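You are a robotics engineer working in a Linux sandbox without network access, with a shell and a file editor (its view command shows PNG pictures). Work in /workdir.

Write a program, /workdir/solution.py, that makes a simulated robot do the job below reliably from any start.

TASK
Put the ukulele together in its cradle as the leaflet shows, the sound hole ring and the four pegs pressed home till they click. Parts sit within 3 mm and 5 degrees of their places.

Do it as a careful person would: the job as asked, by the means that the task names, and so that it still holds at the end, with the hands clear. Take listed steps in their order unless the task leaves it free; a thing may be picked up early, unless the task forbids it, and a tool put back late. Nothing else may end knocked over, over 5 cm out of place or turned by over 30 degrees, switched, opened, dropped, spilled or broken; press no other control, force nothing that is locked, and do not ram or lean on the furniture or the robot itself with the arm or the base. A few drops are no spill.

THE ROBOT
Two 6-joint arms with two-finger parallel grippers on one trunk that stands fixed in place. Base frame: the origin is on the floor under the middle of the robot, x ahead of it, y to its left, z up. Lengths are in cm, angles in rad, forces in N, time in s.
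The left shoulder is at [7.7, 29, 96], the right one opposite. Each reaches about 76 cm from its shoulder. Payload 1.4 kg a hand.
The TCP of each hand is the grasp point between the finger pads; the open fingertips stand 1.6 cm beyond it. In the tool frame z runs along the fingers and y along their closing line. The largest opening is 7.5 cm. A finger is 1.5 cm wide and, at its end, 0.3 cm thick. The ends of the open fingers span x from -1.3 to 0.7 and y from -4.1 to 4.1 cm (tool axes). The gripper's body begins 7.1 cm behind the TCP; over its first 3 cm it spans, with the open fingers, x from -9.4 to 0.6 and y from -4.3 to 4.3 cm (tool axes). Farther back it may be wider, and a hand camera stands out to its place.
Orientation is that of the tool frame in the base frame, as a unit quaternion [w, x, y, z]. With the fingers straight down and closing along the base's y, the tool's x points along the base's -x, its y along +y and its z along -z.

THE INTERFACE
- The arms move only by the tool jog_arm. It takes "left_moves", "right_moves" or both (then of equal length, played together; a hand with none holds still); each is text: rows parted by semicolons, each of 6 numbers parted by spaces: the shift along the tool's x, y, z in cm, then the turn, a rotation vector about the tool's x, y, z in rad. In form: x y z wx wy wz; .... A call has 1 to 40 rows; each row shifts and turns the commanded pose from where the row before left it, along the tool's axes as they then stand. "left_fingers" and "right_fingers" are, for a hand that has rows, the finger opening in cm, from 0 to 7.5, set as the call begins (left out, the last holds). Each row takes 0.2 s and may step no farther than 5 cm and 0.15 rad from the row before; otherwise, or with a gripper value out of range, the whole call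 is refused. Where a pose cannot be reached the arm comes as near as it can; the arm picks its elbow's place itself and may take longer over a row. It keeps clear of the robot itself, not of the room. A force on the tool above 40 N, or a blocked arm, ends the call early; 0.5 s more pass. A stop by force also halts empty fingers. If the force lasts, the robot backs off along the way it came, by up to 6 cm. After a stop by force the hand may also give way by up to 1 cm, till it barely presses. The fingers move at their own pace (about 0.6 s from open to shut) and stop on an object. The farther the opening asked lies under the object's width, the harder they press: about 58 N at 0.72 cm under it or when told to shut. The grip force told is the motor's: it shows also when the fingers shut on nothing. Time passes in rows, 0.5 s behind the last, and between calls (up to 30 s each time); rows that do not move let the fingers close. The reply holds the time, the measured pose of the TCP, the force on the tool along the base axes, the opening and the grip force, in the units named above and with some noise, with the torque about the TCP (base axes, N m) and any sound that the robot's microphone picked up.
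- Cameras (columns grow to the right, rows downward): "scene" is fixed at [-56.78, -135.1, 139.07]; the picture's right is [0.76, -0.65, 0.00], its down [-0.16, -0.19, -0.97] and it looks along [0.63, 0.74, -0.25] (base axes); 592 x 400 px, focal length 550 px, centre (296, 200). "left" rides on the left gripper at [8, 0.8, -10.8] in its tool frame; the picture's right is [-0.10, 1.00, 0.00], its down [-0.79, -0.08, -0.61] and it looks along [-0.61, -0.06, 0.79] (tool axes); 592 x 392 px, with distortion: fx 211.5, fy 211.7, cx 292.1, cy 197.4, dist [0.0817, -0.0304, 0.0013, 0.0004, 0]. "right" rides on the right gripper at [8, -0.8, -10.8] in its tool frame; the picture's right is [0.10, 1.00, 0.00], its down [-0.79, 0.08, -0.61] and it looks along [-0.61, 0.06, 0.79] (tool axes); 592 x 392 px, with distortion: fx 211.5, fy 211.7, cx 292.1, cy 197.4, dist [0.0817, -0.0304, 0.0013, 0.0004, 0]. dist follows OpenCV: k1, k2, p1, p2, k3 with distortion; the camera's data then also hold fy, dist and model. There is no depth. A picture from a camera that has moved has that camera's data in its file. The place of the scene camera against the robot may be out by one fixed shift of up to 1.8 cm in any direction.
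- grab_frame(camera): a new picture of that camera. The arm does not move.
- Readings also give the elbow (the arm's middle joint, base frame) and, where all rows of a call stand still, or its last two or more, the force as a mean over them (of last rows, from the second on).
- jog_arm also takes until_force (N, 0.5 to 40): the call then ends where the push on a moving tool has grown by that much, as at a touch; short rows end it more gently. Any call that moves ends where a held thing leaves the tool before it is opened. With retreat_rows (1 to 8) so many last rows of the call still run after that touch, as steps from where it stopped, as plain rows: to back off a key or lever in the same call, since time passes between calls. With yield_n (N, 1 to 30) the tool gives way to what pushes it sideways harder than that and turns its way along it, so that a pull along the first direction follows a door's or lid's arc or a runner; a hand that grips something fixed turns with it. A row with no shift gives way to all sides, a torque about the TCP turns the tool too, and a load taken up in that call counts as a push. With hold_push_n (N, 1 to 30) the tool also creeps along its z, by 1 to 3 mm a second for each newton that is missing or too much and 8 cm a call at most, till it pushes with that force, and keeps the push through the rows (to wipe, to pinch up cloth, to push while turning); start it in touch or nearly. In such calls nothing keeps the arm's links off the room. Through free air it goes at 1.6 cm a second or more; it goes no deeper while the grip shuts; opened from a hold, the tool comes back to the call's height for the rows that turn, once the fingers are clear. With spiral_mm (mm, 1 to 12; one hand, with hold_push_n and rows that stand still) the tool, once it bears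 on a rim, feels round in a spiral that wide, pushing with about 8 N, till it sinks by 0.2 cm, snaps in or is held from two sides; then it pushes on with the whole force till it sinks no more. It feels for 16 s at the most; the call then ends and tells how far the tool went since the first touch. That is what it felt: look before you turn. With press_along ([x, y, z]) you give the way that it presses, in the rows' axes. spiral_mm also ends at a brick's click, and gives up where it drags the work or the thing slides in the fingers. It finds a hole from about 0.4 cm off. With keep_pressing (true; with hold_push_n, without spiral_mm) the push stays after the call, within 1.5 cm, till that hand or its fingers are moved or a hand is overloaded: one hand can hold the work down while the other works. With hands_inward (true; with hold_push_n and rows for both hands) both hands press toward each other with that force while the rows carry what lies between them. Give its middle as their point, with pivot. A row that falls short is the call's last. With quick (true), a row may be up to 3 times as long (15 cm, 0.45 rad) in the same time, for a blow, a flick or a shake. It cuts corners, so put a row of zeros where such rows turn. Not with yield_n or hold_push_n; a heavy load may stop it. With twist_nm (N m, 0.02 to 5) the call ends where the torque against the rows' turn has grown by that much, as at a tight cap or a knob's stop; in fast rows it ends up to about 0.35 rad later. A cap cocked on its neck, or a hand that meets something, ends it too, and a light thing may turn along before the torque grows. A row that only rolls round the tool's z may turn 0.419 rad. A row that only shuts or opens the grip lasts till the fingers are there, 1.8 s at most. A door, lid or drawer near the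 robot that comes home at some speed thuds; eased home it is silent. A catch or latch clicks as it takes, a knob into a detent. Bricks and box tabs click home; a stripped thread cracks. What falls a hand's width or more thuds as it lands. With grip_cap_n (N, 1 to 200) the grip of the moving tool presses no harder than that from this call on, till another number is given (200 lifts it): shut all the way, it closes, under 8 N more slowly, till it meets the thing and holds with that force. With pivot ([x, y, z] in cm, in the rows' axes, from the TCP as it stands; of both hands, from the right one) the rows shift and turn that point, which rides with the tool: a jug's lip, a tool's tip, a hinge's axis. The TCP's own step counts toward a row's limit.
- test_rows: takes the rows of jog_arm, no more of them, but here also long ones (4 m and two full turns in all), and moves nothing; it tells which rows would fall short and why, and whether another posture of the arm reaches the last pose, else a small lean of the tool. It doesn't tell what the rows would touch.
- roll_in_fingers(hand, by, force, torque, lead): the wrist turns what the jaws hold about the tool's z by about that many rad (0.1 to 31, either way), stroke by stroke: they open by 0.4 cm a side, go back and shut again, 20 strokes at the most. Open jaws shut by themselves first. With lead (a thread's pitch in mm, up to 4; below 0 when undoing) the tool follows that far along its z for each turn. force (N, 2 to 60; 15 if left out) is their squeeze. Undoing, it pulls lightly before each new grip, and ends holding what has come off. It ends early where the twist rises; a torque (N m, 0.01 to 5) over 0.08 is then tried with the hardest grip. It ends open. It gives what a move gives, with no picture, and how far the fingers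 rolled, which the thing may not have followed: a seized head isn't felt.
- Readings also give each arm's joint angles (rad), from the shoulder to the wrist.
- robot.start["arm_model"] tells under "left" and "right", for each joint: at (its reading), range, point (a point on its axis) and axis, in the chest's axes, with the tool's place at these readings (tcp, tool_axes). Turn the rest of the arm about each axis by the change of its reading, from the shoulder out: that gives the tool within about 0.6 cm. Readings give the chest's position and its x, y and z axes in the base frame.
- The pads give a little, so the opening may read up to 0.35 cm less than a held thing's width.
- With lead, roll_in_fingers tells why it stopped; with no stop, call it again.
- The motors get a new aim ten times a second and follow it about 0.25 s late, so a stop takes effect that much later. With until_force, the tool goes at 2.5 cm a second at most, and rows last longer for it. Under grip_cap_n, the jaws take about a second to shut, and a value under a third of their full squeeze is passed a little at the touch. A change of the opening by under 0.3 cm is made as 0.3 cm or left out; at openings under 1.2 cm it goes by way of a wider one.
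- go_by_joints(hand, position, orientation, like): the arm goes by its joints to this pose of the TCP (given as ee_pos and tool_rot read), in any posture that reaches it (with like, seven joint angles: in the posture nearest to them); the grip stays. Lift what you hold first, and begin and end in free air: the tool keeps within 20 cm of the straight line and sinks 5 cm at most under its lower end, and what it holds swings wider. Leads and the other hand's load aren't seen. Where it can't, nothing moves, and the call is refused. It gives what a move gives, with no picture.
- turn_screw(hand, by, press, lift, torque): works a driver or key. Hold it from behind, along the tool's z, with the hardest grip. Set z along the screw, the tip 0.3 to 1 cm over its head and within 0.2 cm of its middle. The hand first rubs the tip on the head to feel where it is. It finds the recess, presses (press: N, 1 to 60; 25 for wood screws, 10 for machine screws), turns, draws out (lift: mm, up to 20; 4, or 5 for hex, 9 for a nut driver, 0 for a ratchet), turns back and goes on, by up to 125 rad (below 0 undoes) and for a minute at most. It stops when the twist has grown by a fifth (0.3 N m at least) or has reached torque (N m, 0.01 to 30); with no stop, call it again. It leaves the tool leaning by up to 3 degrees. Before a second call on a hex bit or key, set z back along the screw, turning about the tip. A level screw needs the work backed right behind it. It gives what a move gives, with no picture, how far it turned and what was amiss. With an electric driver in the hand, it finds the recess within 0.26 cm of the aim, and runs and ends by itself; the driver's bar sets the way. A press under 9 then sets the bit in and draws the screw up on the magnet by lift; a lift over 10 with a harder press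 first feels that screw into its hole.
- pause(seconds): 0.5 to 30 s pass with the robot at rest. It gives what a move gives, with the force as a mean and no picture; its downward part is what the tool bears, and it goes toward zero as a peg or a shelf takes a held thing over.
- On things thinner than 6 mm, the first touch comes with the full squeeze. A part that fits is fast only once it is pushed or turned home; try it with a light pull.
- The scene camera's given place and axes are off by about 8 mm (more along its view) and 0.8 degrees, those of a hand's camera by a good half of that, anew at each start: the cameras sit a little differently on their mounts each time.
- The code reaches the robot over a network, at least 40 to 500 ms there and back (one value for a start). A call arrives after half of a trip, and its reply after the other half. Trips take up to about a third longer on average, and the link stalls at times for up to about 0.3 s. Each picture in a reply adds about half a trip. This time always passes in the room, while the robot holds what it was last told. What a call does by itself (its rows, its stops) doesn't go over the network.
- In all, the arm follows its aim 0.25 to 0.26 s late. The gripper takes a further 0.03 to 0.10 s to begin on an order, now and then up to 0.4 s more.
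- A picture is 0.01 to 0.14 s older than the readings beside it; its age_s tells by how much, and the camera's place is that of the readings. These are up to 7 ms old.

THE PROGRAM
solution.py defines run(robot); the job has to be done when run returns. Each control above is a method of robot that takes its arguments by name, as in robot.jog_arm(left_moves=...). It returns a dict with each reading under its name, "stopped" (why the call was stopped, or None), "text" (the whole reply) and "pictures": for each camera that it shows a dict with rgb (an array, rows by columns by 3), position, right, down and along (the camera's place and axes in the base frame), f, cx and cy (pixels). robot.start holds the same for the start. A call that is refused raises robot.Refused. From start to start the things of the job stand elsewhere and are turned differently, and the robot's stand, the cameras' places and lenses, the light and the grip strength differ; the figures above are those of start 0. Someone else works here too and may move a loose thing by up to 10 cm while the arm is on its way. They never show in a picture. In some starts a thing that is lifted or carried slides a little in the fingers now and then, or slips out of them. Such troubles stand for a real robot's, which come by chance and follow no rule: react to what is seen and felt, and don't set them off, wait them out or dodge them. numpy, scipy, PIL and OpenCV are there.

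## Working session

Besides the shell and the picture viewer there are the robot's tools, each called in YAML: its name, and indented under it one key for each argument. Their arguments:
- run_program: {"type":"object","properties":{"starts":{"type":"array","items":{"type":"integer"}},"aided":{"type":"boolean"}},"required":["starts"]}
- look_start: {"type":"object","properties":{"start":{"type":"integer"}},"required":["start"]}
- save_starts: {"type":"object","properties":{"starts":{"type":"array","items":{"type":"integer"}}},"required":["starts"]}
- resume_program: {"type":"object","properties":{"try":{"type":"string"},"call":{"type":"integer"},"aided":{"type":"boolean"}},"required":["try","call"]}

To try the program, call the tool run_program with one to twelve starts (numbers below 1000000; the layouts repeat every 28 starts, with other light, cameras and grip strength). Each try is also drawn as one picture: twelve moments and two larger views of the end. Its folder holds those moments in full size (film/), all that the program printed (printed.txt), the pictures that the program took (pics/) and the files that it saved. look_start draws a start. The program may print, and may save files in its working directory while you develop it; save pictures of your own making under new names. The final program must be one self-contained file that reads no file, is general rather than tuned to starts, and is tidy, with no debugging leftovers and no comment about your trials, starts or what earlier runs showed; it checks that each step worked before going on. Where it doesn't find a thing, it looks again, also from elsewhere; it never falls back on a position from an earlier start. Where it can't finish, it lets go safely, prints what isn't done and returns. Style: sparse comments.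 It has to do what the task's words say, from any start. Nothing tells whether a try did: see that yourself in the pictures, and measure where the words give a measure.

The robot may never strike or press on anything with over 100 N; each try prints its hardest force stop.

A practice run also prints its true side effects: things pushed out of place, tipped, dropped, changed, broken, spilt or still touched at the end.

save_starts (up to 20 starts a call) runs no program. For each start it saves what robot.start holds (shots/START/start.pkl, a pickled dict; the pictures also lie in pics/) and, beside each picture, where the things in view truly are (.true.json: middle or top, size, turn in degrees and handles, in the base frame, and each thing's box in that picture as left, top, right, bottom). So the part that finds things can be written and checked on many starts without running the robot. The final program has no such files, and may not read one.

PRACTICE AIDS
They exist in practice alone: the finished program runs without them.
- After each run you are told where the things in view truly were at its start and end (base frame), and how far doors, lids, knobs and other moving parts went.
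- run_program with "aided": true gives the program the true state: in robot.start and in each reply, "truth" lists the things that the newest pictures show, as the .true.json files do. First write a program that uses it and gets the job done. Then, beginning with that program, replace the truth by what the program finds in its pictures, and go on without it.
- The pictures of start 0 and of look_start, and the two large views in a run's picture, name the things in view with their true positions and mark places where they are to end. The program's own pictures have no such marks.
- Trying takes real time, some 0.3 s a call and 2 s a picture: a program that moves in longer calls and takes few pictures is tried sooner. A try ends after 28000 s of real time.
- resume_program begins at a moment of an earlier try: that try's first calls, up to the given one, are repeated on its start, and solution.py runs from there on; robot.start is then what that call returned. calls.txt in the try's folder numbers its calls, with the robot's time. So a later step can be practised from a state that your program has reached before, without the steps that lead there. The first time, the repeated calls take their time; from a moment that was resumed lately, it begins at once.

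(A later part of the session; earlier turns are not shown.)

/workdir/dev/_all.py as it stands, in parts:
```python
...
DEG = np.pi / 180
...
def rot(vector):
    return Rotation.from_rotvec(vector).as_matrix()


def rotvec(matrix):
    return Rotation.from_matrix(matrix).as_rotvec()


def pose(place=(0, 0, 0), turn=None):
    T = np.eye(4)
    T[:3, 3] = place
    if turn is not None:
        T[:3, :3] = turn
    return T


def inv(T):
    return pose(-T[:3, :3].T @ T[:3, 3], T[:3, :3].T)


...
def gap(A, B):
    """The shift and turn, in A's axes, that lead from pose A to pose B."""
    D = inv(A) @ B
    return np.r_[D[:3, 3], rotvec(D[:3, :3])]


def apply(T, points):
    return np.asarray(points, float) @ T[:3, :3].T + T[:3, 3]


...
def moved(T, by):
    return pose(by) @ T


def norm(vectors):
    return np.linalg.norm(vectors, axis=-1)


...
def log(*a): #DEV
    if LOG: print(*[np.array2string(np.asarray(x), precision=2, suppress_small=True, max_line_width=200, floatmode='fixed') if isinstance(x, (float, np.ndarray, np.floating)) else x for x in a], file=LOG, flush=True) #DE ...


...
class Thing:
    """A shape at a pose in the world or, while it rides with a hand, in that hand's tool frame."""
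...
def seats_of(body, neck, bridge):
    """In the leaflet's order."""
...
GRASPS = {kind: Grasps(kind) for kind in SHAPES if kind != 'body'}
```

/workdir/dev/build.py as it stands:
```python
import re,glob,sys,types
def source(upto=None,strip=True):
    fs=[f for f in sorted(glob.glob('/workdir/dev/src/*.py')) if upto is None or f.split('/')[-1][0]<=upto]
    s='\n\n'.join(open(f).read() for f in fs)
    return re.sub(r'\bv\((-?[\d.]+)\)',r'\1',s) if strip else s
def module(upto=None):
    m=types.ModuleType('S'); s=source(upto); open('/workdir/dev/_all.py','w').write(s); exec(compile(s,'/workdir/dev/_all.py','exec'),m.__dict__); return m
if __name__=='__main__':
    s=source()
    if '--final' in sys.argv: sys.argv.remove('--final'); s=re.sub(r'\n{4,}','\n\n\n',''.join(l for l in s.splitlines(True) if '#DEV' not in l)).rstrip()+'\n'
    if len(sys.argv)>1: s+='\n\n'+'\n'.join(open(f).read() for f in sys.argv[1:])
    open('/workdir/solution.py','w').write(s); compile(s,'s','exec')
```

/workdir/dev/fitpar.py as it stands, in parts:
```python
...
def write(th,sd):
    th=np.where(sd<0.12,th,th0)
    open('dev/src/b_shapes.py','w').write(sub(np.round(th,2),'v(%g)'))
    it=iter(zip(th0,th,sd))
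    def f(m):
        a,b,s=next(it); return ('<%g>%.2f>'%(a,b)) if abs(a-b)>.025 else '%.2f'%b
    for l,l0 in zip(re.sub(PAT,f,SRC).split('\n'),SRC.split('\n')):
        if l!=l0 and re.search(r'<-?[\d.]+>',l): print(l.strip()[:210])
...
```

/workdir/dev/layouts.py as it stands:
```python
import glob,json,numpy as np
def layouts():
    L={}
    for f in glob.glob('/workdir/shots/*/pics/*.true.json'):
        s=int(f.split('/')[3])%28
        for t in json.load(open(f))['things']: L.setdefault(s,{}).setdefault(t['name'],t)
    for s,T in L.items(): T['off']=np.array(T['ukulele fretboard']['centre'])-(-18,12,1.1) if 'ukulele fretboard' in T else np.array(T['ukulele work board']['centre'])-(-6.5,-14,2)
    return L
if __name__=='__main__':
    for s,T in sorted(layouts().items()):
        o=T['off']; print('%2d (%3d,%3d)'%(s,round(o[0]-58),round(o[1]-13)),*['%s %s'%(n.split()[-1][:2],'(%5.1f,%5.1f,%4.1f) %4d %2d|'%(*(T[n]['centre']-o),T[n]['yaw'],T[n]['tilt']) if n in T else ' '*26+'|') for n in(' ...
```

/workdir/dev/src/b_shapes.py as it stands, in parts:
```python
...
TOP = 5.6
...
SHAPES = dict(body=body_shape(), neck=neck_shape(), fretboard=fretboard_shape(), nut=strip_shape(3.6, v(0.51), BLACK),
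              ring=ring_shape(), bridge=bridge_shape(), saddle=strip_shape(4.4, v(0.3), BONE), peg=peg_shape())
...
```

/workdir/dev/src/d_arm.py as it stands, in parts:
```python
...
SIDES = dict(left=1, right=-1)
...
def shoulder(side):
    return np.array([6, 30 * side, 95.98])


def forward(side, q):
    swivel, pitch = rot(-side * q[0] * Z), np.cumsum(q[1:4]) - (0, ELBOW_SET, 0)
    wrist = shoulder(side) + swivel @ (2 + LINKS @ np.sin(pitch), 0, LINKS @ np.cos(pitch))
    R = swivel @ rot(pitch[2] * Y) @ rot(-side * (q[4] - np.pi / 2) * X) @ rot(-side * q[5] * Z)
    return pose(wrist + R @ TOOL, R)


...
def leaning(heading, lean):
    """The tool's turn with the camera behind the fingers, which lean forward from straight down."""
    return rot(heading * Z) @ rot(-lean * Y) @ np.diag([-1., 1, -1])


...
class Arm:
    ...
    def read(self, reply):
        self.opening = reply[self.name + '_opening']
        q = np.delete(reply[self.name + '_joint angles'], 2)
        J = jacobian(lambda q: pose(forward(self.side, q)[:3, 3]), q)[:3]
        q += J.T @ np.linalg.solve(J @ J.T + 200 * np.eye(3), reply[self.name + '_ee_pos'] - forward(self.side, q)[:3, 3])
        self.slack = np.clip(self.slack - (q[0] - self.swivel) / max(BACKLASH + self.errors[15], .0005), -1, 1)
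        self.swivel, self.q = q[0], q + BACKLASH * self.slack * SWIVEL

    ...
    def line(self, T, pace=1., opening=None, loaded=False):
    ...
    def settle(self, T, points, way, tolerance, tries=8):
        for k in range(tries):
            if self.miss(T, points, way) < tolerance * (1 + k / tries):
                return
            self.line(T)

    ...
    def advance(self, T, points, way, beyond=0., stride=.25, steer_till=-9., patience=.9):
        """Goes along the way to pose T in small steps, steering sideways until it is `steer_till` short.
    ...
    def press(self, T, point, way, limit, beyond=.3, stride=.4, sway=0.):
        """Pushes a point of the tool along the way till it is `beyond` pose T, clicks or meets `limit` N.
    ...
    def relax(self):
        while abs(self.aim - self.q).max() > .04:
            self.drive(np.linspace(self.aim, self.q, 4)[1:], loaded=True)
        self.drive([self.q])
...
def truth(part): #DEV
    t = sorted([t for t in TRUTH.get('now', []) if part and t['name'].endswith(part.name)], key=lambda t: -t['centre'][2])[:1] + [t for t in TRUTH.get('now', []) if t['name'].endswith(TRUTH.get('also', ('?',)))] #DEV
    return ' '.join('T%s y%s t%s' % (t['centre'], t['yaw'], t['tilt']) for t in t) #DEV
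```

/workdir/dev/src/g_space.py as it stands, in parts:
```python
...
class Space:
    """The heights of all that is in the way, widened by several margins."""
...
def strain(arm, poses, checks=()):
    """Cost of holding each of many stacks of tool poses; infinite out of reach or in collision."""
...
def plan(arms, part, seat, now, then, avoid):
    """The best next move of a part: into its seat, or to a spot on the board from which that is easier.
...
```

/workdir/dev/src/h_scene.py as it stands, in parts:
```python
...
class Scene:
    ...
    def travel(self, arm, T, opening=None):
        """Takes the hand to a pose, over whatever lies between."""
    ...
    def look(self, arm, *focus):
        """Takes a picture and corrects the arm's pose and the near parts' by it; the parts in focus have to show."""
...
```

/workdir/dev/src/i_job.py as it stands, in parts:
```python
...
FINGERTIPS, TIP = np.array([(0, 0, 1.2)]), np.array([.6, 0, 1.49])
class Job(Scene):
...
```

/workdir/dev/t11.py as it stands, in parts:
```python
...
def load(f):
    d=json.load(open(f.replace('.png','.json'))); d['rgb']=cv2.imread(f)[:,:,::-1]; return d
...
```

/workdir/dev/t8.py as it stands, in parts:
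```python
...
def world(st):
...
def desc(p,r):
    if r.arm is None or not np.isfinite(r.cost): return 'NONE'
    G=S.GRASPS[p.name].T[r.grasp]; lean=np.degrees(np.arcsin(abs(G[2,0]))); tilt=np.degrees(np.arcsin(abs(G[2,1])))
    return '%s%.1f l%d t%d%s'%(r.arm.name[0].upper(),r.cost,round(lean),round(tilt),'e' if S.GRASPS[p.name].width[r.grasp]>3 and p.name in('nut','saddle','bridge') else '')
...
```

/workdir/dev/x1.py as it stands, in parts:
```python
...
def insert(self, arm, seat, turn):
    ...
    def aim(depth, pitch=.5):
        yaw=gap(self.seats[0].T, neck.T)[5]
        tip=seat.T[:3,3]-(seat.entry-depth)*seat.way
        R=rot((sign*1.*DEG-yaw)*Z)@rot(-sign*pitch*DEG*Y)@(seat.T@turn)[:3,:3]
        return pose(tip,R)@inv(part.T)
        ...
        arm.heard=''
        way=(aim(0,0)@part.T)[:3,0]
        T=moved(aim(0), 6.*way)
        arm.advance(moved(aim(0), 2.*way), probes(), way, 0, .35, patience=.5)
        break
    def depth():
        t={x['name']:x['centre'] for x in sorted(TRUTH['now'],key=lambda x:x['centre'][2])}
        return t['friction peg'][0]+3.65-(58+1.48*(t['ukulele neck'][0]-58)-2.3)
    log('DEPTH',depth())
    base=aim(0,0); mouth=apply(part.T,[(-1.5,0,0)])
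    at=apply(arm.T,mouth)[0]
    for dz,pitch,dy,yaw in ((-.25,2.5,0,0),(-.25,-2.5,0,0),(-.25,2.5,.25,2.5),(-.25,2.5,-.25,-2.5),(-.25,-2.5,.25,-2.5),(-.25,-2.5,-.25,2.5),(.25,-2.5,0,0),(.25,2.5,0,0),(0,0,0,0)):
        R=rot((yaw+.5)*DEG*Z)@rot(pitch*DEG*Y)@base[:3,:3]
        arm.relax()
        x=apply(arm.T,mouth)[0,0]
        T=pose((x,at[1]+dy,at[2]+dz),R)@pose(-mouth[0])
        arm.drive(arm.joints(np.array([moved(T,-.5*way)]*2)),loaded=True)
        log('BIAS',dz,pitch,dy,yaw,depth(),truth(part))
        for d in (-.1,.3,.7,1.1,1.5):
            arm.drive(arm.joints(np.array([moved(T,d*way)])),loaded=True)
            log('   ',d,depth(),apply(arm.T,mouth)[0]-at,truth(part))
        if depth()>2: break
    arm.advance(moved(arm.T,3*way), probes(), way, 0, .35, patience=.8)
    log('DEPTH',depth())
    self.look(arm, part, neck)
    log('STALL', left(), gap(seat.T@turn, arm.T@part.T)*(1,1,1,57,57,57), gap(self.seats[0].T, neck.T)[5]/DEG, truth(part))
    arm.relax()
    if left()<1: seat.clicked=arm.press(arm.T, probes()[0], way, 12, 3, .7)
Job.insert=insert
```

```bash
cd /workdir/dev; python - <<'EOF'
s=open('x1.py').read()
a=s.index("    log('DEPTH',depth())")
s=s[:a]+'''    log('DEPTH',depth())
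    arm.advance(moved(aim(0), 3.*way), probes(), way, 0, .35, patience=.5)
    L=self.arms[0]; self.parking=True
    place=np.array([.7,-17.5,TOP])
    turns = np.array([leaning(a * DEG, lean * DEG) for a in range(-60, -20, 5) for lean in (24, 32, 40, 46, 52)])
    poses = np.array([pose(place - R @ TIP, R) for R in turns])
    cost = strain(L, [moved(poses, -1.5 * Z), moved(poses, 3 * Z)]) + 1.5 * (1 + turns[:, 2, 2])
    R=turns[cost.argmin()]; log('hold',cost.min(),R[:,2])
    self.travel(L, pose(place + 2.5 * Z - R @ TIP, R), 1.5)
    self.look(L)
    T=pose(place - R @ TIP, R)
    L.settle(moved(T, .9 * Z), TIP[None], -Z, .1, 4)
    L.advance(T, TIP[None], -Z, 3, .3, patience=.5)
    L.press(T, TIP, -Z, 14, 2.5, .8)
    point=probes()[0]
    T=pose(apply(arm.T,point),rot(1.*DEG*Z)@aim(0,0)[:3,:3])@pose(-point)
    try: seat.clicked=arm.press(T, point, way, 25, 4, .7)
    finally:
        log('DEPTH',depth(),truth(part))
        self.look(arm, part, neck)
    arm.relax(); L.relax(); L.line(moved(L.T,3*Z))
Job.insert=insert
'''
open('x1.py','w').write(s)
EOF
python build.py run_a.py
```

```text
(no output)
```

resume_program:
  try: "024_start1"
  call: 76
  aided: true

```text
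start 1: the program ran to its end; ended at 228 s after 72 calls; force stops 0; side effects: uk peg0 is still touched; picture: runs/032_start1/film.png
truly, at the start (base frame, cm): ukulele neck middle [41.5, -19.2, 77.2], turned -90.0 degrees; ukulele fretboard middle [40.0, 25.0, 76.0], turned -90.0 degrees; ebony string nut middle [54.5, 33.5, 76.2], turned -90.0 degrees; ukulele bridge middle [37.1, 1.3, 75.4], turned 152.0 degrees; bridge saddle middle [62.0, 29.3, 75.4], turned 18.0 degrees; sound hole ring middle [56.0, 39.3, 75.4], turned -36.0 degrees; friction peg middle [51.3, -35.0, 76.5], turned 0.0 degrees; friction peg middle [55.5, -35.0, 76.5], turned 0.0 degrees; friction peg middle [59.7, -35.0, 76.5], turned 0.0 degrees; friction peg middle [63.9, -35.0, 76.5], turned 0.0 degrees; blue patch plug middle [60.5, 43.2, 74.7], turned -90.0 degrees; blue patch plug middle [60.5, 47.4, 74.7], turned -90.0 degrees; red patch plug middle [60.5, 51.6, 74.7], turned -90.0 degrees
truly, at the end (base frame, cm): ukulele neck middle [58.5, -13.2, 78.7], turned -88.0 degrees; ukulele fretboard middle [40.0, 25.0, 76.0], turned -90.0 degrees; ukulele bridge middle [37.1, 1.3, 75.4], turned 152.0 degrees; sound hole ring middle [55.7, 39.1, 75.5], turned -40.0 degrees; friction peg middle [54.1, -20.1, 79.5], turned -90.0 degrees; friction peg middle [55.5, -35.0, 76.5], turned 0.0 degrees; friction peg middle [59.6, -35.0, 76.5], turned 0.0 degrees; friction peg middle [63.8, -35.0, 76.5], turned 0.0 degrees; ukulele work board middle [51.5, -1.0, 76.9], turned -90.0 degrees; ukulele body middle [58.0, 13.0, 78.0], turned -89.0 degrees; ukulele kit leaflet middle [83.3, -9.4, 87.3], turned -95.0 degrees; yellow patch plug middle [60.5, -45.2, 74.7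], turned -90.0 degrees; yellow patch plug middle [60.5, -49.4, 74.7], turned -90.0 degrees; yellow pedal lead middle [71.4, -47.3, 74.3]; green patch plug middle [60.5, -53.6, 74.7], turned -90.0 degrees; green patch plug middle [60.5, -57.8, 74.7], turned -90.0 degrees
e 690, in drive
    self.send(commands, opening, rest)
    ~~~~~~~~~^^^^^^^^^^^^^^^^^^^^^^^^^
  File "solution.py", line 680, in send
    raise Trouble('the %s arm was stopped: %s' % (self.name, reply['stopped'] or 'out of reach'))
<run_path>.Trouble: the left arm was stopped: stopped in row 2 (left hand): the arm was blocked (hand on something outside); the commanded pose is now the measured one
```

```bash
cd /workdir; sed 's/  */ /g; s/\[ /[/g' runs/032_start1/log.txt | sed -n '/^DEPTH/,$p' | grep -v "snap [0-9]" | cut -c1-170
```

```text
DEPTH 1.60
 adv 0.83 0 [-0.00 -0.06 0.04] [0.20 -0.09 -0.12] T[53.8, -20.0, 79.5] y-91.0 t90 T[58.1, -13.2, 78.7] y-89.0 t0
 adv 0.84 0.35 [-0.00 -0.07 -0.02] [0.32 0.36 -0.14] T[53.8, -20.0, 79.5] y-91.0 t90 T[58.1, -13.2, 78.7] y-89.0 t0
 adv 0.63 0.70 [-0.00 -0.01 -0.05] [0.09 0.71 -0.05] T[54.0, -20.0, 79.5] y-91.0 t90 T[58.3, -13.2, 78.6] y-89.0 t0
 adv 0.41 0.35 [-0.00 -0.06 -0.08] [0.14 0.39 -0.08] T[54.2, -20.0, 79.4] y-91.0 t90 T[58.4, -13.2, 78.6] y-88.0 t0
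 adv 0.31 0.35 [-0.00 -0.04 -0.05] [0.14 0.44 -0.07] T[54.3, -20.0, 79.5] y-91.0 t90 T[58.5, -13.2, 78.6] y-88.0 t0
 adv 0.31 0.66 [-0.00 -0.01 -0.04] [-0.01 0.74 -0.16] T[54.3, -20.0, 79.5] y-91.0 t90 T[58.5, -13.2, 78.7] y-88.0 t0
hold 0.35 [0.45 -0.45 -0.77]
travel left (np.int64(4), 0, 0) [0.35 -17.15 9.63]
look left 0.61 503 [0.52 0.17 0.09 0.03 0.01 -0.26] body 0.72 96 neck 0.58 251
 refit neck 0.58 0.81 0.71
 adv 0.88 0 [-0.04 0.07 0.00] [-0.23 0.03 -0.01] T[58.5, -13.2, 78.7] y-88.0 t0
 adv 0.63 0.30 [-0.07 -0.14 0.00] [0.29 -0.18 0.02] T[58.5, -13.2, 78.7] y-88.0 t0
 adv 0.26 0.30 [-0.02 -0.11 0.00] [0.18 -0.05 0.13] T[58.5, -13.2, 78.7] y-88.0 t0
 adv 0.19 0.30 [0.05 -0.12 0.00] [0.04 -0.20 0.04] T[58.5, -13.2, 78.7] y-88.0 t0
 adv 0.14 0.60 [0.11 -0.24 0.00] [0.17 -0.79 0.23] T[58.5, -13.2, 78.7] y-88.0 t0
 adv 0.14 0.30 [0.08 -0.24 0.00] [0.18 -0.70 -0.01] T[58.5, -13.2, 78.7] y-88.0 t0
 adv 0.13 0.60 [0.10 -0.22 0.00] [0.12 -0.52 -0.04] T[58.5, -13.2, 78.7] y-88.0 t0
 press 1.09 0.19 [0.29 -0.44 0.00] [-1.19 -0.76 0.16] [2.20 -0.90 1.80] T[58.5, -13.2, 78.7] y-88.0 t0
 press 1.96 0.09 [0.32 -0.45 0.00] [-1.15 -0.80 0.07] [0.70 -1.40 4.60] T[58.5, -13.2, 78.7] y-88.0 t0
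 press 2.85 0.01 [0.30 -0.44 0.00] [-1.13 -0.79 0.07] [-4.90 2.40 5.70] T[58.5, -13.2, 78.7] y-88.0 t0
 press 3.83 -0.00 [0.32 -0.45 0.00] [-1.21 -0.90 0.06] [1.20 0.20 7.40] T[58.5, -13.2, 78.7] y-88.0 t0
 press 4.74 -0.06 [0.27 -0.41 0.00] [-1.12 -0.77 0.07] [-2.80 2.30 6.80] T[58.5, -13.2, 78.7] y-88.0 t0
 press 5.68 -0.10 [0.26 -0.41 0.00] [-1.18 -0.86 0.07] [-3.00 2.30 8.20] T[58.5, -13.2, 78.7] y-88.0 t0
 press 6.63 -0.14 [0.26 -0.41 0.00] [-1.17 -0.85 0.06] [0.10 1.30 10.00] T[58.5, -13.2, 78.7] y-88.0 t0
 press 7.57 -0.18 [0.25 -0.41 0.00] [-1.11 -0.75 0.07] [-2.90 1.20 9.20] T[58.5, -13.2, 78.7] y-88.0 t0
 press 8.52 -0.21 [0.22 -0.42 0.00] [-1.06 -0.51 -0.00] [-2.90 2.80 10.90] T[58.5, -13.2, 78.7] y-88.0 t0
 press 9.47 -0.25 [0.23 -0.39 0.00] [-0.92 -0.44 0.06] [-3.40 2.50 10.80] T[58.5, -13.2, 78.7] y-88.0 t0
 press 10.41 -0.29 [0.20 -0.42 0.00] [-1.14 -0.64 -0.01] [-0.90 -0.10 14.40] T[58.5, -13.2, 78.7] y-88.0 t0
 press 11.32 -0.36 [0.18 -0.36 0.00] [-0.96 -0.53 0.07] [-0.90 2.40 14.00] T[58.5, -13.2, 78.6] y-88.0 t0
 press 12.27 -0.41 [0.15 -0.34 0.00] [-0.79 -0.25 0.07] [-1.70 2.30 15.20] T[58.5, -13.2, 78.6] y-88.0 t0
 press 13.19 -0.47 [0.09 -0.35 0.00] [-0.92 -0.29 -0.01] [-1.00 1.30 17.00] T[58.5, -13.2, 78.6] y-88.0 t0
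 ! stopped in row 2 (left hand): the arm was blocked (hand on something outside); the commanded pose is now the measured one
```

```bash
cd /workdir/dev; sed -i 's/L.press(T, TIP, -Z, 14, 2.5, .8)/L.press(T, TIP, -Z, 9, 2.5, 1.6)/' x1.py; python build.py run_a.py
```

```text
(no output)
```

resume_program:
  try: "024_start1"
  call: 76
  aided: true

```text
start 1: the program ran to its end; ended at 236 s after 80 calls; force stops 0; side effects: none; picture: runs/033_start1/film.png
truly, at the start (base frame, cm): ukulele neck middle [41.5, -19.2, 77.2], turned -90.0 degrees; ukulele fretboard middle [40.0, 25.0, 76.0], turned -90.0 degrees; ebony string nut middle [54.5, 33.5, 76.2], turned -90.0 degrees; ukulele bridge middle [37.1, 1.3, 75.4], turned 152.0 degrees; bridge saddle middle [62.0, 29.3, 75.4], turned 18.0 degrees; sound hole ring middle [56.0, 39.3, 75.4], turned -36.0 degrees; friction peg middle [51.3, -35.0, 76.5], turned 0.0 degrees; friction peg middle [55.5, -35.0, 76.5], turned 0.0 degrees; friction peg middle [59.7, -35.0, 76.5], turned 0.0 degrees; friction peg middle [63.9, -35.0, 76.5], turned 0.0 degrees; blue patch plug middle [60.5, 43.2, 74.7], turned -90.0 degrees; blue patch plug middle [60.5, 47.4, 74.7], turned -90.0 degrees; red patch plug middle [60.5, 51.6, 74.7], turned -90.0 degrees
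truly, at the end (base frame, cm): ukulele neck middle [58.6, -13.2, 78.7], turned -89.0 degrees; ukulele fretboard middle [40.0, 25.0, 76.0], turned -90.0 degrees; ukulele bridge middle [37.2, 1.3, 75.4], turned 152.0 degrees; sound hole ring middle [55.7, 39.0, 75.5], turned -40.0 degrees; friction peg middle [57.1, -20.1, 79.5], turned -89.0 degrees; friction peg middle [55.5, -35.0, 76.5], turned 0.0 degrees; friction peg middle [59.7, -35.0, 76.5], turned 0.0 degrees; friction peg middle [63.9, -35.0, 76.5], turned 0.0 degrees; ukulele work board middle [51.5, -1.0, 76.9], turned -90.0 degrees; ukulele body middle [58.0, 12.9, 78.0], turned -89.0 degrees; ukulele kit leaflet middle [83.3, -9.4, 87.3], turned -95.0 degrees; yellow patch plug middle [60.5, -45.2, 74.7], turned -90.0 degrees; yellow patch plug middle [60.5, -49.4, 74.7], turned -90.0 degrees; yellow pedal lead middle [71.4, -47.3, 74.3]; green patch plug middle [60.5, -53.6, 74.7], turned -90.0 degrees; green pedal lead middle [71.4, -55.7, 74.3]
```

```bash
cd /workdir; sed 's/  */ /g; s/\[ /[/g' runs/033_start1/log.txt | sed -n '/^hold/,$p' | grep -v "snap [0-9]\|adv" | cut -c1-170
```

```text
hold 0.35 [0.45 -0.45 -0.77]
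travel left (np.int64(4), 0, 0) [0.35 -17.15 9.63]
look left 0.65 491 [0.53 0.17 0.14 0.11 -0.14 -0.19] body 0.74 93 neck 0.61 238
 refit neck 0.61 0.81 0.69
 press 1.95 0.07 [0.75 -0.60 0.00] [-1.43 -2.19 -0.27] [-1.10 1.80 3.40] T[58.6, -13.2, 78.7] y-88.0 t0
 press 3.77 -0.01 [0.76 -0.61 0.00] [-1.46 -2.23 -0.27] [1.20 -0.10 6.80] T[58.6, -13.2, 78.7] y-88.0 t0
 press 5.62 -0.08 [0.73 -0.60 0.00] [-1.45 -2.08 -0.18] [1.70 -0.90 8.10] T[58.6, -13.2, 78.7] y-88.0 t0
 press 7.41 -0.19 [0.71 -0.62 0.00] [-1.56 -2.08 -0.25] [-0.90 1.40 10.20] T[58.6, -13.2, 78.7] y-88.0 t0
 press 9.23 -0.29 [0.65 -0.63 0.00] [-1.57 -1.96 -0.33] [-0.10 0.00 14.00] T[58.6, -13.2, 78.6] y-88.0 t0
 press 0.96 0.07 [-0.00 -0.02 -0.01] [-0.32 3.01 -0.92] [-4.00 -0.90 1.30] T[54.3, -20.0, 79.6] y-90.0 t90 T[58.6, -13.2, 78.6] y-88.0 t0
 press 1.70 -0.03 [-0.00 -0.05 0.06] [-0.29 2.79 -0.65] [-1.60 0.20 0.20] T[54.4, -20.1, 79.6] y-90.0 t90 T[58.6, -13.2, 78.7] y-88.0 t0
 press 2.47 -0.12 [-0.00 -0.09 0.01] [-0.43 2.80 -0.63] [-5.70 -0.70 0.80] T[54.5, -20.1, 79.6] y-89.0 t90 T[58.6, -13.2, 78.7] y-88.0 t0
 press 3.18 -0.25 [-0.00 -0.10 0.03] [-0.48 2.78 -0.71] [-6.60 -0.90 0.70] T[54.6, -20.1, 79.6] y-89.0 t90 T[58.6, -13.2, 78.7] y-88.0 t0
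 press 3.41 -0.77 [-0.00 -0.10 0.06] [-0.39 1.84 -0.75] [-7.90 -0.50 0.00] T[55.1, -20.1, 79.5] y-89.0 t91 T[58.6, -13.2, 78.7] y-88.0 t0
 press 4.22 -0.82 [-0.00 -0.11 0.05] [-0.57 2.58 -0.66] [-7.40 -0.50 0.20] T[55.1, -20.1, 79.6] y-89.0 t90 T[58.6, -13.2, 78.7] y-88.0 t0
 press 4.96 -0.93 [-0.00 -0.14 0.05] [-0.57 2.52 -0.61] [-7.80 -1.00 0.90] T[55.2, -20.1, 79.6] y-89.0 t90 T[58.6, -13.2, 78.7] y-88.0 t0
 press 5.76 -0.99 [-0.00 -0.16 0.06] [-0.75 2.87 -0.62] [-9.40 -1.30 1.30] T[55.2, -20.1, 79.6] y-89.0 t90 T[58.6, -13.2, 78.7] y-88.0 t0
 press 6.58 -1.04 [-0.00 -0.16 0.09] [-0.77 2.88 -0.63] [-9.80 -0.10 1.40] T[55.3, -20.1, 79.6] y-89.0 t89 T[58.6, -13.2, 78.7] y-88.0 t0
 press 7.41 -1.09 [-0.00 -0.17 0.09] [-0.75 2.78 -0.64] [-9.80 -0.80 0.70] T[55.3, -20.1, 79.6] y-89.0 t89 T[58.6, -13.2, 78.7] y-88.0 t0
 press 8.25 -1.12 [-0.00 -0.21 0.09] [-0.76 2.76 -0.68] [-8.60 0.20 1.10] T[55.3, -20.1, 79.6] y-89.0 t90 T[58.6, -13.2, 78.7] y-88.0 t0
 press 8.92 -1.29 [-0.00 -0.21 0.13] [-0.81 2.56 -0.61] [-5.90 0.90 3.50] T[55.4, -20.1, 79.6] y-89.0 t90 T[58.6, -13.2, 78.7] y-88.0 t0
 press 8.94 -1.97 [-0.00 -0.23 0.19] [-0.74 1.32 -0.57] [-8.80 -0.40 -0.80] T[56.1, -20.1, 79.5] y-89.0 t91 T[58.6, -13.2, 78.7] y-88.0 t0
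 press 9.08 -2.56 [-0.00 -0.20 0.16] [-0.69 1.40 -0.41] [-11.40 -1.30 -0.40] T[56.7, -20.1, 79.6] y-89.0 t91 T[58.6, -13.2, 78.7] y-88.0 t0
 ! heard: snap
 press 9.37 -3.03 [-0.00 -0.20 0.19] [-0.64 1.27 -0.41] [-12.40 -0.40 0.90] T[57.2, -20.1, 79.6] y-89.0 t91 T[58.6, -13.2, 78.7] y-88.0 t0
DEPTH 4.26 T[57.2, -20.1, 79.6] y-89.0 t91 T[58.6, -13.2, 78.7] y-88.0 t0
look right 0.71 890 [0.32 0.17 0.01 -0.35 0.63 -0.21] body 0.43 65 neck 0.62 281 peg 0.80 42 peg 0.94 97 peg 0.91 77 peg 0.93 59
 held [-0.00 0.02 0.02 0.02 -0.15 0.12] [-0.88 -33.07 4.63] [-0.37 -0.16] T[57.2, -20.1, 79.6] y-89.0 t91 T[58.6, -13.2, 78.7] y-88.0 t0
 refit neck 0.62 1.06 0.75
look right 0.71 876 [-0.09 -0.17 0.06 0.36 -0.78 -0.32] body 0.80 47 neck 0.61 281 peg 0.77 39 peg 0.95 98 peg 0.88 78 peg 0.90 57
 held [-0.01 0.01 0.03 0.02 -0.22 0.05] [-1.12 -33.16 4.40] [-0.21 -0.47] T[57.1, -20.1, 79.3] y-89.0 t91 T[58.6, -13.2, 78.6] y-89.0 t1
 refit neck 0.61 1.05 0.75
HELD [0.06 -0.20 -0.21 -0.82 -0.51 -0.06] T[57.1, -20.1, 79.3] y-89.0 t91 T[58.6, -13.2, 78.6] y-89.0 t1
look right 0.75 984 [0.10 0.10 0.02 -0.18 -0.07 -0.09] body 0.67 118 neck 0.78 285 peg 0.86 51 peg 0.92 77 peg 0.91 63 peg 0.93 57
RELEASED peg [0.19 1.08] [-0.05 -0.08 -0.21 -0.48 0.59 -0.75] True
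PLACED peg [0.19 1.08] [-0.05 -0.08 -0.21 -0.48 0.59 -0.75] True T[57.1, -20.1, 79.5] y-89.0 t90 T[58.6, -13.2, 78.7] y-89.0 t0
CHECKPOINT 7 call 156 pics 9 t 132 backlash [3.73 3.41]
```

```bash
cd /workdir/dev
python - <<'EOF'
import pickle,numpy as np,build,glob
S=build.module('d'); np.set_printoptions(precision=3,suppress=True,linewidth=160)
for r in ('022_start24','023_start24','025_start1','026_start1','027_start1','028_start1','032_start1','033_start1'):
    try: tr=pickle.load(open('../runs/%s/trace.pkl'%r,'rb'))
    except Exception as e: print(r,e); continue
    for name in ('left','right'):
        t=[x for x in tr if x[0]==name and len(x)==8]
        if not t: continue
        lag=np.array([x[5]+x[6]-x[7] for x in t]); k=abs(lag).max(1).argmax()
        if abs(lag[k]).max()<.1: continue
        d=S.gap(S.forward(S.SIDES[name],t[k][7]),S.forward(S.SIDES[name],t[k][5]+t[k][6]))
        print(r,name,k,len(t),lag[k],'cm %.1f rad %.3f'%(S.norm(d[:3]),S.norm(d[3:])), 'blocked' in open('../runs/%s/log.txt'%r).read())
EOF
```

```text
022_start24 left 101 102 [ 0.001  0.158  0.083  0.058  0.005 -0.006] cm 12.1 rad 0.299 True
023_start24 left 56 61 [0.    0.125 0.101 0.073 0.005 0.003] cm 11.6 rad 0.299 False
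026_start1 right 68 75 [-0.019  0.002 -0.042 -0.359  0.036  0.002] cm 10.1 rad 0.402 False
027_start1 right 66 255 [-0.007  0.004 -0.007 -0.122  0.011 -0.005] cm 3.2 rad 0.125 False
028_start1 right 65 66 [-0.002 -0.008 -0.04  -0.319  0.009  0.01 ] cm 9.4 rad 0.367 True
032_start1 left 21 22 [ 0.005  0.116  0.068  0.145  0.028 -0.005] cm 12.8 rad 0.329 True
033_start1 left 11 15 [ 0.005  0.084  0.054  0.101  0.021 -0.005] cm 9.6 rad 0.240 False
033_start1 right 44 55 [-0.016 -0.001 -0.034 -0.232  0.029  0.   ] cm 6.9 rad 0.269 False
```

```bash
cd /workdir/dev; python layouts.py; cat surv.py common.py viz.py; time python t8.py 1 19 13
```

```text
 0 (  5,  0) ne (-22.9,-34.1, 0.8)  -84  3| br (-18.4, -2.8, 0.5)  -71  0| ri (-10.5, 18.2, 0.5)  -17  0| sa                           | 
 1 (  0,  0) ne (-16.5,-32.2, 2.3)  -90  0| br (-20.9,-11.7, 0.5)  152  0| ri ( -2.0, 26.3, 0.5)  -36 25| sa (  4.0, 16.3, 0.5)   18  0| 
 2 (  0,  0) ne (-16.5,-32.2, 2.3)  -90  0| br ( -7.4,-21.7, 0.5)  -41  0| ri ( -9.9, 26.8, 0.3) -110 20| sa                           | 
 3 (  0, -5) ne (-16.5,-32.2, 2.3)  -90  0| br (-10.0,-32.5, 0.5) -168  0| ri ( -3.4, 27.3, 0.2) -153 16| sa                           | 
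 4 (  0,  5) ne (-16.5,-32.2, 2.3)  -90  0| br (-17.6, -9.7, 0.5)  -95  0| ri ( -0.2, 25.5, 0.5)  -87  0| sa ( 12.4, 23.8,-0.4)  -60  0| 
 5 (  0, 10) ne (-16.5,-32.2, 2.3)  -90  0| br (-15.8, -9.4, 0.5) -176  0| ri (  0.0, 25.6, 0.5)   84  0| sa (  9.0, 17.4, 0.5)   57  0| 
 6 (  0, -5) ne (-16.5,-32.2, 2.3)  -90  0| br ( -6.2,-27.5, 0.5)  150  0| ri (-14.7, -3.4, 0.5)   98  0| sa                           | 
 7 (  5,  5) ne (-16.5,-32.2, 2.3)  -90  0| br ( -3.5,-18.4, 0.5)   11  0| ri ( -3.6, 25.9, 0.5) -155  0| sa                           | 
 8 (  0,  5) ne (-16.5,-32.2, 2.3)  -90  0| br (-23.2, -1.3, 0.3)  -93 13| ri ( -6.5, 26.7, 0.3)   55 21| sa                           | 
 9 (  0, 10) ne (-16.5,-32.2, 2.3)  -90  0| br (-22.9, -8.1, 0.4)  125 14| ri (-11.0, 20.5, 0.5)  -90  0| sa (  0.6, 24.5, 0.5)  146  0| 
10 (  5,  0) ne (-16.5,-32.2, 2.3)  -90  0| br (-19.1, -7.7, 0.5)   67  0| ri (-10.2, 23.9, 0.5)    7  0| sa (  4.0, 20.5, 1.3)  -90  0| 
11 (  5,  5) ne (-21.1,-16.1, 0.8)   76  3| br ( -6.1,-29.9, 0.5)  -45  0| ri (-11.0, 20.5, 0.5)  -90  0| sa ( -1.1, 17.8, 0.5)   61  0| 
12 (  0,-10) ne (-16.5,-32.2, 2.3)  -90  0| br ( -5.4,-20.1, 0.5)  -99  0| ri (-11.0, 20.5, 0.5)  -90  0| sa (  5.0, 23.3, 0.5)  -54  0| 
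13 (-10, 10) ne ( -7.4,-30.2, 1.3)  -27  5| br (-21.3, -4.5, 0.5)   11  0| ri (-10.3, 18.2, 0.5)   74  0| sa (  1.8, 18.2, 0.5)   61  0| -83.0
14 ( 10,  5) ne (-16.5,-32.2, 2.3)  -90  0| br (-24.0, -5.5,-0.4)  177  0| ri (-11.0, 20.5, 0.5)  -90  0| sa (  5.1, 24.5, 0.5)   59  0| 
15 (  0,  0) ne (-20.1,-50.9, 0.9) -109  7| br ( -3.9,-30.2, 0.5) -108  0| ri ( -8.1, 25.8, 0.5)  173  0| sa (  7.7, 23.2, 0.5)  -65  0| 
16 (  0,-10) ne ( -5.1,-22.8, 1.3) -152  5| br (-12.5, 11.2, 0.5)   16  0| ri ( -2.2, 25.7, 0.5)  178  0| sa (  9.4, 23.5, 0.5)   93  0| 
17 (  0, 10) ne (-21.2,-26.6, 1.3)   87  5| br (-12.6,-15.8, 0.5) -101  0| ri (-11.0, 20.5, 0.5)  -90  0| sa                           | 
18 (  5, -5) ne (-16.5,-32.2, 2.3)  -90  0| br (-23.4,  4.2, 0.1) -178 27| ri (-11.0, 26.5, 0.4) -165 23| sa                           | 
19 ( -5,  5) ne ( -5.4,-22.9, 1.3) -168  5| br (-14.1, -9.1, 0.5)  175  0| ri ( -4.9, 25.8, 0.5)  162  0| sa ( 13.6,  7.7,-0.4)  -15  0| 
20 (  0,  0) ne (-16.5,-32.2, 2.3)  -90  0| br ( -5.9,-23.6, 0.5)  -17  0| ri (-11.0, 25.8, 0.5)   18  0| sa                           | 
21 (  0,  5) ne (-16.5,-32.2, 2.3)  -90  0| br ( -9.3,-18.6, 0.5)   37  0| ri ( -2.6, 26.5, 0.4)  -60 22| sa (  2.5, 18.3, 0.5)  -70  0| 
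22 ( 10,  0) ne (-23.0,-30.0, 0.8)  -84  3| br (-11.7, -0.4, 0.5) -166  0| ri ( -8.6, 27.0, 0.2)   52 18| sa (  8.8, 21.3, 0.5)   21  0| 
23 (  0,-10) ne (-16.7,-42.2, 1.4)  -90  7| br (-14.8, -1.8, 0.5)  -89  0| ri (-11.0, 20.5, 0.5)  -90  0| sa                           | 
24 (  0,  0) ne (-16.5,-32.2, 2.3)  -90  0| br ( -6.0,-26.0, 0.5)   39  0| ri (-11.0, 20.5, 0.5)  -90  0| sa ( -1.3, 22.4, 0.5)  -85  0| 
25 (  0,  0) ne (-16.5,-32.2, 2.3)  -90  0| br (-22.0,-12.5, 0.5) -166  0| ri (  0.8, 26.2, 0.5)  -22 27| sa (  7.0, 23.3, 0.5) -136  0| 
26 (  0,  0) ne (-16.5,-32.2, 2.3)  -90  0| br ( -9.0,-25.6, 0.5)  165  0| ri (  0.2, 26.3, 0.5)  -48 25| sa ( 11.1, 14.2,-0.4)    1  0| 
27 (  0,  0) ne (-16.5,-32.2, 2.3)  -90  0| br ( -6.0,-21.2, 0.5)  159  0| ri (-10.3, 27.2, 0.2)  129 17| sa                           | 
from common import *
from layouts import layouts
L=layouts()
for k,(c,y) in {0:((6.3,15.1,.5),99),8:((9,25.2,.5),144),18:((12.8,15.4,-.4),56),23:((8.4,17.6,.5),-32)}.items(): L[k]['bridge saddle']=dict(centre=np.array(c)+L[k]['off'],yaw=y,tilt=0)
def mkarm(S,name,q=np.zeros(6),finer=np.zeros(3),mount=None):
    a=S.Arm.__new__(S.Arm); a.name=name; a.side=S.SIDES[name]; a.q=a.aim=q; a.slack=a.swivel=0; a.mount=nominal(S,name) if mount is None else mount; a.opening=7.5; a.held=None
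    a.errors=np.r_[-59,-13,-74.9,np.zeros(19)]; a.cov=np.diag(np.r_[10,10,.6,.02,.02,.02,.07,.05,.05,[.1]*3,[.008]*3,.001,S.PLAY]**2); return a
def views(S):
    if os.path.exists('/workdir/dev/sv.pkl'): raw=pickle.load(open('/workdir/dev/sv.pkl','rb'))
    else:
        raw={}; fix=[S.Thing(n,s,mute=n in('table','rails')) for n,s in S.FIXTURES.items()]; hand=S.hand_things(7.5); th=fix+hand
        for f in sorted(glob.glob('/workdir/runs/015_*/survey.pkl')):
            st=int(re.findall(r'start(\d+)',f)[0]); raw[st]=[]
            for i,(tag,name,q,finer,mount,pic) in enumerate(pickle.load(open(f,'rb'))):
                if tag=='floor': continue
                if tag=='wide': a=mkarm(S,name,q,finer,mount)
                a.q=q; a.finer=finer; v=S.View(pic,a.T,mount); v.cov=a.doubt()[1]+S.spread(.1,.2)
                if tag=='wide': S.align_by_colour(v,hand,0); v.cov=S.spread(1.5,3)
                g0=v.T; r=v.fit(th,[v],(16,10,6,3)); sh=S.agreement(r,fix); g=S.gap(g0,v.T); print(st,name,tag,np.round(sh,2),'%.1f %.1f'%(S.norm(g[:3]),S.norm(g[3:])/S.DEG),end=' | ')
                if sh[0]>.55: a.learn(v.T,v.cov); raw[st].append((f,i,v.T))
            print()
        pickle.dump(raw,open('/workdir/dev/sv.pkl','wb'))
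    for st,l in raw.items():
        d=pickle.load(open(l[0][0],'rb'))
        yield st,[S.View(d[i][5],T,d[i][4]) for f,i,T in l]
def truth(S,st):
    return {TN[n]:from_truth(S,TN[n],t['centre'],t['yaw'],L[st%28]['off']) for n,t in L[st%28].items() if n in TN and TN[n]!='peg'}
if __name__=='__main__':
    S=build.module('f'); [0 for _ in views(S)]
import sys; sys.path.insert(0,'/workdir/dev')
import build,pickle,numpy as np,time,glob,os,re,json,cv2
from viz import *; from mont import *
from scipy.spatial.transform import Rotation as Rot
np.set_printoptions(precision=2,suppress=True,linewidth=170)
def quatR(q): return Rot.from_quat([q[1],q[2],q[3],q[0]]).as_matrix()
def nominal(S,side):
    s=1 if side=='left' else -1
    R=np.array([[-.0977*s,.9952,0],[-.7869,-.0773*s,-.6122],[-.6092,-.0596*s,.7908]]).T; u,_,vt=np.linalg.svd(R)
    return S.pose([8,.78*s,-10.8],u@vt)
INTR=dict(f=211.5,fy=211.7,cx=292.1,cy=197.4,dist=np.array([0.0817,-0.0304,0.0013,0.0004,0]))
TN={'ukulele neck':'neck','ukulele fretboard':'fretboard','ebony string nut':'nut','ukulele bridge':'bridge','sound hole ring':'ring','bridge saddle':'saddle','friction peg':'peg'}
def from_truth(S,name,c,yaw,off,tilt=0):
    sh=S.SHAPES[name]; R=S.rot([0,0,np.radians(yaw+90)])@S.rot([np.radians(tilt),0,0])
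    return S.pose(np.array(c)-off-R@((sh.low+sh.high)/2),R)
import numpy as np, cv2
def overlay(S,view,things,scale=3,box=None,flip=True,spacing=2.):
    line=view.outline(things,spacing); im=cv2.resize(view.rgb.astype(np.uint8),None,fx=scale,fy=scale,interpolation=cv2.INTER_CUBIC)[:,:,::-1].copy()
    if len(line['u']):
        place,st=view.matches(line,3); ok=((abs(place)<1.2)&(st>.12)).any(1)
        for p,o in zip((view.pixels(line['u'])+.5)*scale-.5,ok): cv2.circle(im,(int(p[0]*16),int(p[1]*16)),14,(0,255,0) if o else (255,0,255),-1,cv2.LINE_AA,4)
    if flip: im=im[::-1,::-1]
    if box: im=im[int(box[1]*scale):int(box[3]*scale),int(box[0]*scale):int(box[2]*scale)]
    return im.copy()
load 0.3839273452758789 {'neck': 2244, 'fretboard': 510, 'nut': 136, 'ring': 408, 'bridge': 136, 'saddle': 136, 'peg': 272}
L1 [0. 0.] ne:L2.1 l36 t14 | fr:R1.3 l45 t0 | nu:L2.8 l7 t0>R0.2 l22 t0 | ri:L0.2 l22 t0 | br:L0.2 l22 t0 | sa:L1.6 l45 t0 | pe:NONE | pe:NONE | pe:R3.2 l7 t0>R0.6 l38 t0 | pe:R3.2 l0 t0>R0.6 l38 t0 | 2s
L19 [-5.  5.] ne:R2.2 l45 t0 | fr:R0.9 l45 t0 | nu:L1.1 l53 t0 | ri:L0.0 l7 t0 | br:L0.0 l7 t0 | sa:NONE | pe:NONE | pe:R0.0 l0 t0 | pe:R0.4 l30 t0 | pe:R0.4 l30 t0 | 1s
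L13 [-10.  10.] ne:L0.0 l7 t0 | fr:L0.1 l7 t0 | nu:L0.3 l30 t0 | ri:L0.0 l0 t0 | br:L2.1 l0 t0e | sa:L0.3 l22 t0 | pe:R0.1 l15 t0 | pe:R0.0 l0 t0 | pe:R0.2 l22 t0 | pe:R0.1 l15 t0 | 1s
real	0m4.616s
user	0m6.836s
sys	0m0.184s
```

```bash
cd /workdir/dev; cat > t15.py <<'EOF'
from t8 import *
g=S.GRASPS['neck']; tilt=np.degrees(np.arcsin(abs(g.T[:,2,1]))); g.cost[tilt>8]=np.inf
g=S.GRASPS['peg']; g.cost[~g.final]=np.inf
def rebase(a,M):
    p=S.shoulder(a.side)+a.errors[:3]; a.errors[:3]+=S.apply(M,p)-p; a.errors[3]-=a.side*S.rotvec(M[:3,:3])[2]
xr,xl=map(float,sys.argv[1:3])
for st in map(int,sys.argv[3:]):
    arms,parts=world(st); dx=L[st]['off'][0]
    dr,dl=max(dx-xr,0),max(dx-xl,0)   # pulls at y=-27 and y=20.5
    phi=-(dr-dl)/47.5; B=S.pose((-dr,-27,0),S.rot(phi*S.Z))@S.pose((0,27,0)); M=S.inv(B)
    for a in arms: rebase(a,M)
    for p in parts:
        if S.apply(p.T,p.middle)[2]<0:
            p.T=M@p.T if p.name=='saddle' else S.moved(p.T,(10,0,.9))
    body=S.Thing('body',S.SHAPES['body']); seats=S.seats_of(body,parts[0],parts[4]); t0=time.time()
    parts[6:]=parts[6:][::-1]
    print('L%d'%st,(L[st]['off'][:2]-(58,13)).round().astype(int),end=' ')
    for p,seat in zip(parts,seats):
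        sp=S.Space([(o.shape,o.T) for o in parts if o is not p]); print(p.name[:2]+':',end='')
        for k in range(3):
            r=S.plan(arms,p,seat,sp,sp,lambda a:0); print(desc(p,r).replace(' t0',''),end='')
            if not np.isfinite(r.cost) or isinstance(r.target,tuple): break
            p.T=r.target; print('>',end='')
        p.T=seat.T; print('|',end='')
    print()
EOF
(python t15.py 52 54 $(seq 0 13) > /tmp/a.txt &  python t15.py 52 54 $(seq 14 27) > /tmp/b.txt; wait); cat /tmp/a.txt /tmp/b.txt
```

```text
load 0.5315263271331787 {'neck': 2244, 'fretboard': 510, 'nut': 136, 'ring': 408, 'bridge': 136, 'saddle': 136, 'peg': 272}
L0 [5 0] ne:L0.6 l38|fr:R0.7 l45|nu:L2.6 l0>R0.0 l7|ri:L0.1 l15|br:L0.0 l7|sa:L1.0 l15|pe:R0.1 l15|pe:R0.0 l0|pe:R0.2 l22|pe:R0.5 l22|
L1 [0 0] ne:L0.6 l38|fr:R0.7 l45|nu:L2.6 l0>R0.0 l7|ri:L0.1 l15|br:L0.0 l7|sa:L0.3 l22|pe:R0.1 l15|pe:R0.0 l0|pe:R0.2 l22|pe:R0.5 l22|
L2 [0 0] ne:L0.6 l38|fr:R0.7 l45|nu:L2.6 l0>R0.0 l7|ri:L0.1 l15|br:L2.9 l38e|sa:L0.1 l15|pe:R0.1 l15|pe:R0.0 l0|pe:R0.2 l22|pe:R0.5 l22|
L3 [ 0 -5] ne:L0.9 l45|fr:R0.3 l30|nu:L2.6 l0>R0.0 l7|ri:L0.2 l22|br:L1.3 l45|sa:L0.1 l15|pe:R0.2 l0|pe:R0.0 l0|pe:R0.2 l22|pe:R0.6 l22|
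L4 [0 5] ne:L0.3 l30|fr:R1.0 l45|nu:L0.8 l45|ri:L0.0 l7|br:L0.0 l7|sa:L1.3 l45|pe:R0.1 l15|pe:R0.0 l0|pe:R0.2 l22|pe:R0.8 l22|
L5 [ 0 10] ne:L0.2 l22|fr:L0.6 l22|nu:L0.5 l38|ri:L0.0 l7|br:L0.0 l7|sa:L0.4 l30|pe:R0.1 l15|pe:R0.0 l0|pe:R0.8 l30|pe:R3.0 l7>R0.2 l22|
L6 [ 0 -5] ne:L0.9 l45|fr:R0.3 l30|nu:L2.6 l0>R0.0 l7|ri:L0.2 l22|br:R3.9 l45>L0.1 l15|sa:L0.1 l15|pe:R0.2 l0|pe:R0.0 l0|pe:R0.2 l22|pe:R0.6 l22|
L7 [5 5] ne:L0.3 l30|fr:R1.0 l45|nu:L0.8 l45|ri:L0.0 l7|br:NONE|sa:L0.1 l15|pe:R0.1 l15|pe:R0.0 l0|pe:R0.2 l22|pe:R0.8 l22|
L8 [0 5] ne:L0.3 l30|fr:R1.0 l45|nu:L0.8 l45|ri:L0.1 l7|br:L0.0 l7|sa:L0.6 l30|pe:R0.1 l15|pe:R0.0 l0|pe:R0.2 l22|pe:R0.8 l22|
L9 [ 0 10] ne:L0.2 l22|fr:L0.6 l22|nu:L0.5 l38|ri:L0.0 l0|br:L0.4 l7|sa:L0.1 l15|pe:R0.1 l15|pe:R0.0 l0|pe:R0.8 l30|pe:R3.0 l7>R0.2 l22|
L10 [5 0] ne:L0.6 l38|fr:R0.7 l45|nu:L2.7 l0>R0.0 l7|ri:L0.1 l15|br:L2.2 l7e|sa:L0.1 l15|pe:R0.1 l15|pe:R0.0 l0|pe:R0.2 l22|pe:R0.5 l22|
L11 [5 5] ne:L2.2 l7|fr:R1.0 l45|nu:L0.8 l45|ri:L0.0 l7|br:R3.5 l30>L0.0 l7|sa:L0.2 l22|pe:R0.1 l15|pe:R0.0 l0|pe:R0.2 l22|pe:R0.8 l22|
L12 [  0 -10] ne:R0.5 l22|fr:R0.2 l22|nu:L2.6 l0>R0.0 l7|ri:L0.2 l22|br:L0.8 l45|sa:L0.2 l15|pe:R0.5 l0|pe:R0.2 l0|pe:R0.2 l22|pe:R0.9 l30|
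L13 [-10  10] ne:L0.0 l7|fr:L0.1 l7|nu:L0.3 l30|ri:L0.0 l0|br:L2.1 l0e|sa:L0.3 l22|pe:R0.1 l15|pe:R0.0 l0|pe:R0.2 l22|pe:R0.1 l15|
load 0.5807476043701172 {'neck': 2244, 'fretboard': 510, 'nut': 136, 'ring': 408, 'bridge': 136, 'saddle': 136, 'peg': 272}
L14 [10  5] ne:L0.3 l30|fr:R1.0 l45|nu:L0.8 l45|ri:L0.0 l7|br:L0.0 l7|sa:L0.2 l22|pe:R0.1 l15|pe:R0.0 l0|pe:R0.2 l22|pe:R0.8 l22|
L15 [0 0] ne:R1.5 l30|fr:R0.7 l45|nu:L2.6 l0>R0.0 l7|ri:L0.1 l15|br:L1.7 l38|sa:L0.2 l22|pe:R0.1 l15|pe:R0.0 l0|pe:R0.2 l22|pe:R0.5 l22|
L16 [  0 -10] ne:R1.4 l15|fr:R0.2 l22|nu:L2.6 l0>R0.0 l7|ri:L0.2 l22|br:L2.6 l30e|sa:L0.3 l30|pe:R0.5 l0|pe:R0.2 l0|pe:R0.2 l22|pe:R0.9 l30|
L17 [ 0 10] ne:L2.3 l0|fr:L0.6 l22|nu:L0.5 l38|ri:L0.0 l0|br:L0.0 l7|sa:L0.2 l22|pe:R0.1 l15|pe:R0.0 l0|pe:R0.8 l30|pe:R3.0 l7>R0.2 l22|
L18 [ 5 -5] ne:L0.9 l45|fr:R0.3 l30|nu:L2.6 l0>R0.0 l7|ri:L0.2 l22|br:L2.2 l7e|sa:NONE|pe:R0.2 l0|pe:R0.0 l0|pe:R0.2 l22|pe:R0.6 l22|
L19 [-5  5] ne:R2.1 l38|fr:R0.9 l45|nu:L0.9 l45|ri:L0.0 l7|br:L0.0 l7|sa:NONE|pe:R0.1 l15|pe:R0.0 l0|pe:R0.3 l22|pe:R1.0 l22|
L20 [0 0] ne:L0.6 l38|fr:R0.7 l45|nu:L2.6 l0>R0.0 l7|ri:L0.1 l15|br:L2.9 l38e|sa:L0.1 l15|pe:R0.1 l15|pe:R0.0 l0|pe:R0.2 l22|pe:R0.5 l22|
L21 [0 5] ne:L0.3 l30|fr:R1.0 l45|nu:L0.8 l45|ri:L0.1 l15|br:L2.2 l7e|sa:L0.6 l15|pe:R0.1 l15|pe:R0.0 l0|pe:R0.2 l22|pe:R0.8 l22|
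L22 [10  0] ne:L0.6 l38|fr:R0.7 l45|nu:L2.6 l0>R0.0 l7|ri:L0.1 l15|br:L0.7 l7|sa:L1.2 l22e|pe:R0.1 l15|pe:R0.0 l0|pe:R0.2 l22|pe:R0.5 l22|
L23 [  0 -10] ne:R1.8 l7|fr:R0.2 l22|nu:L2.6 l0>R0.0 l7|ri:L0.2 l22|br:L0.1 l15|sa:L1.3 l30e|pe:R0.5 l0|pe:R0.2 l0|pe:R0.2 l22|pe:R0.9 l30|
L24 [0 0] ne:L0.6 l38|fr:R0.7 l45|nu:L2.6 l0>R0.0 l7|ri:L0.1 l15|br:R2.9 l15>L0.0 l7|sa:L1.6 l0e|pe:R0.1 l15|pe:R0.0 l0|pe:R0.2 l22|pe:R0.5 l22|
L25 [0 0] ne:L0.6 l38|fr:R0.7 l45|nu:L2.6 l0>R0.0 l7|ri:L0.2 l22|br:L0.0 l7|sa:L0.3 l30|pe:R0.1 l15|pe:R0.0 l0|pe:R0.2 l22|pe:R0.5 l22|
L26 [0 0] ne:L0.6 l38|fr:R0.7 l45|nu:L2.6 l0>R0.0 l7|ri:L0.1 l15|br:L1.1 l30|sa:NONE|pe:R0.1 l15|pe:R0.0 l0|pe:R0.2 l22|pe:R0.5 l22|
L27 [0 0] ne:L0.6 l38|fr:R0.7 l45|nu:L2.6 l0>R0.0 l7|ri:L0.1 l15|br:R3.5 l30>L0.0 l7|sa:L0.1 l15|pe:R0.1 l15|pe:R0.0 l0|pe:R0.2 l22|pe:R0.5 l22|
```

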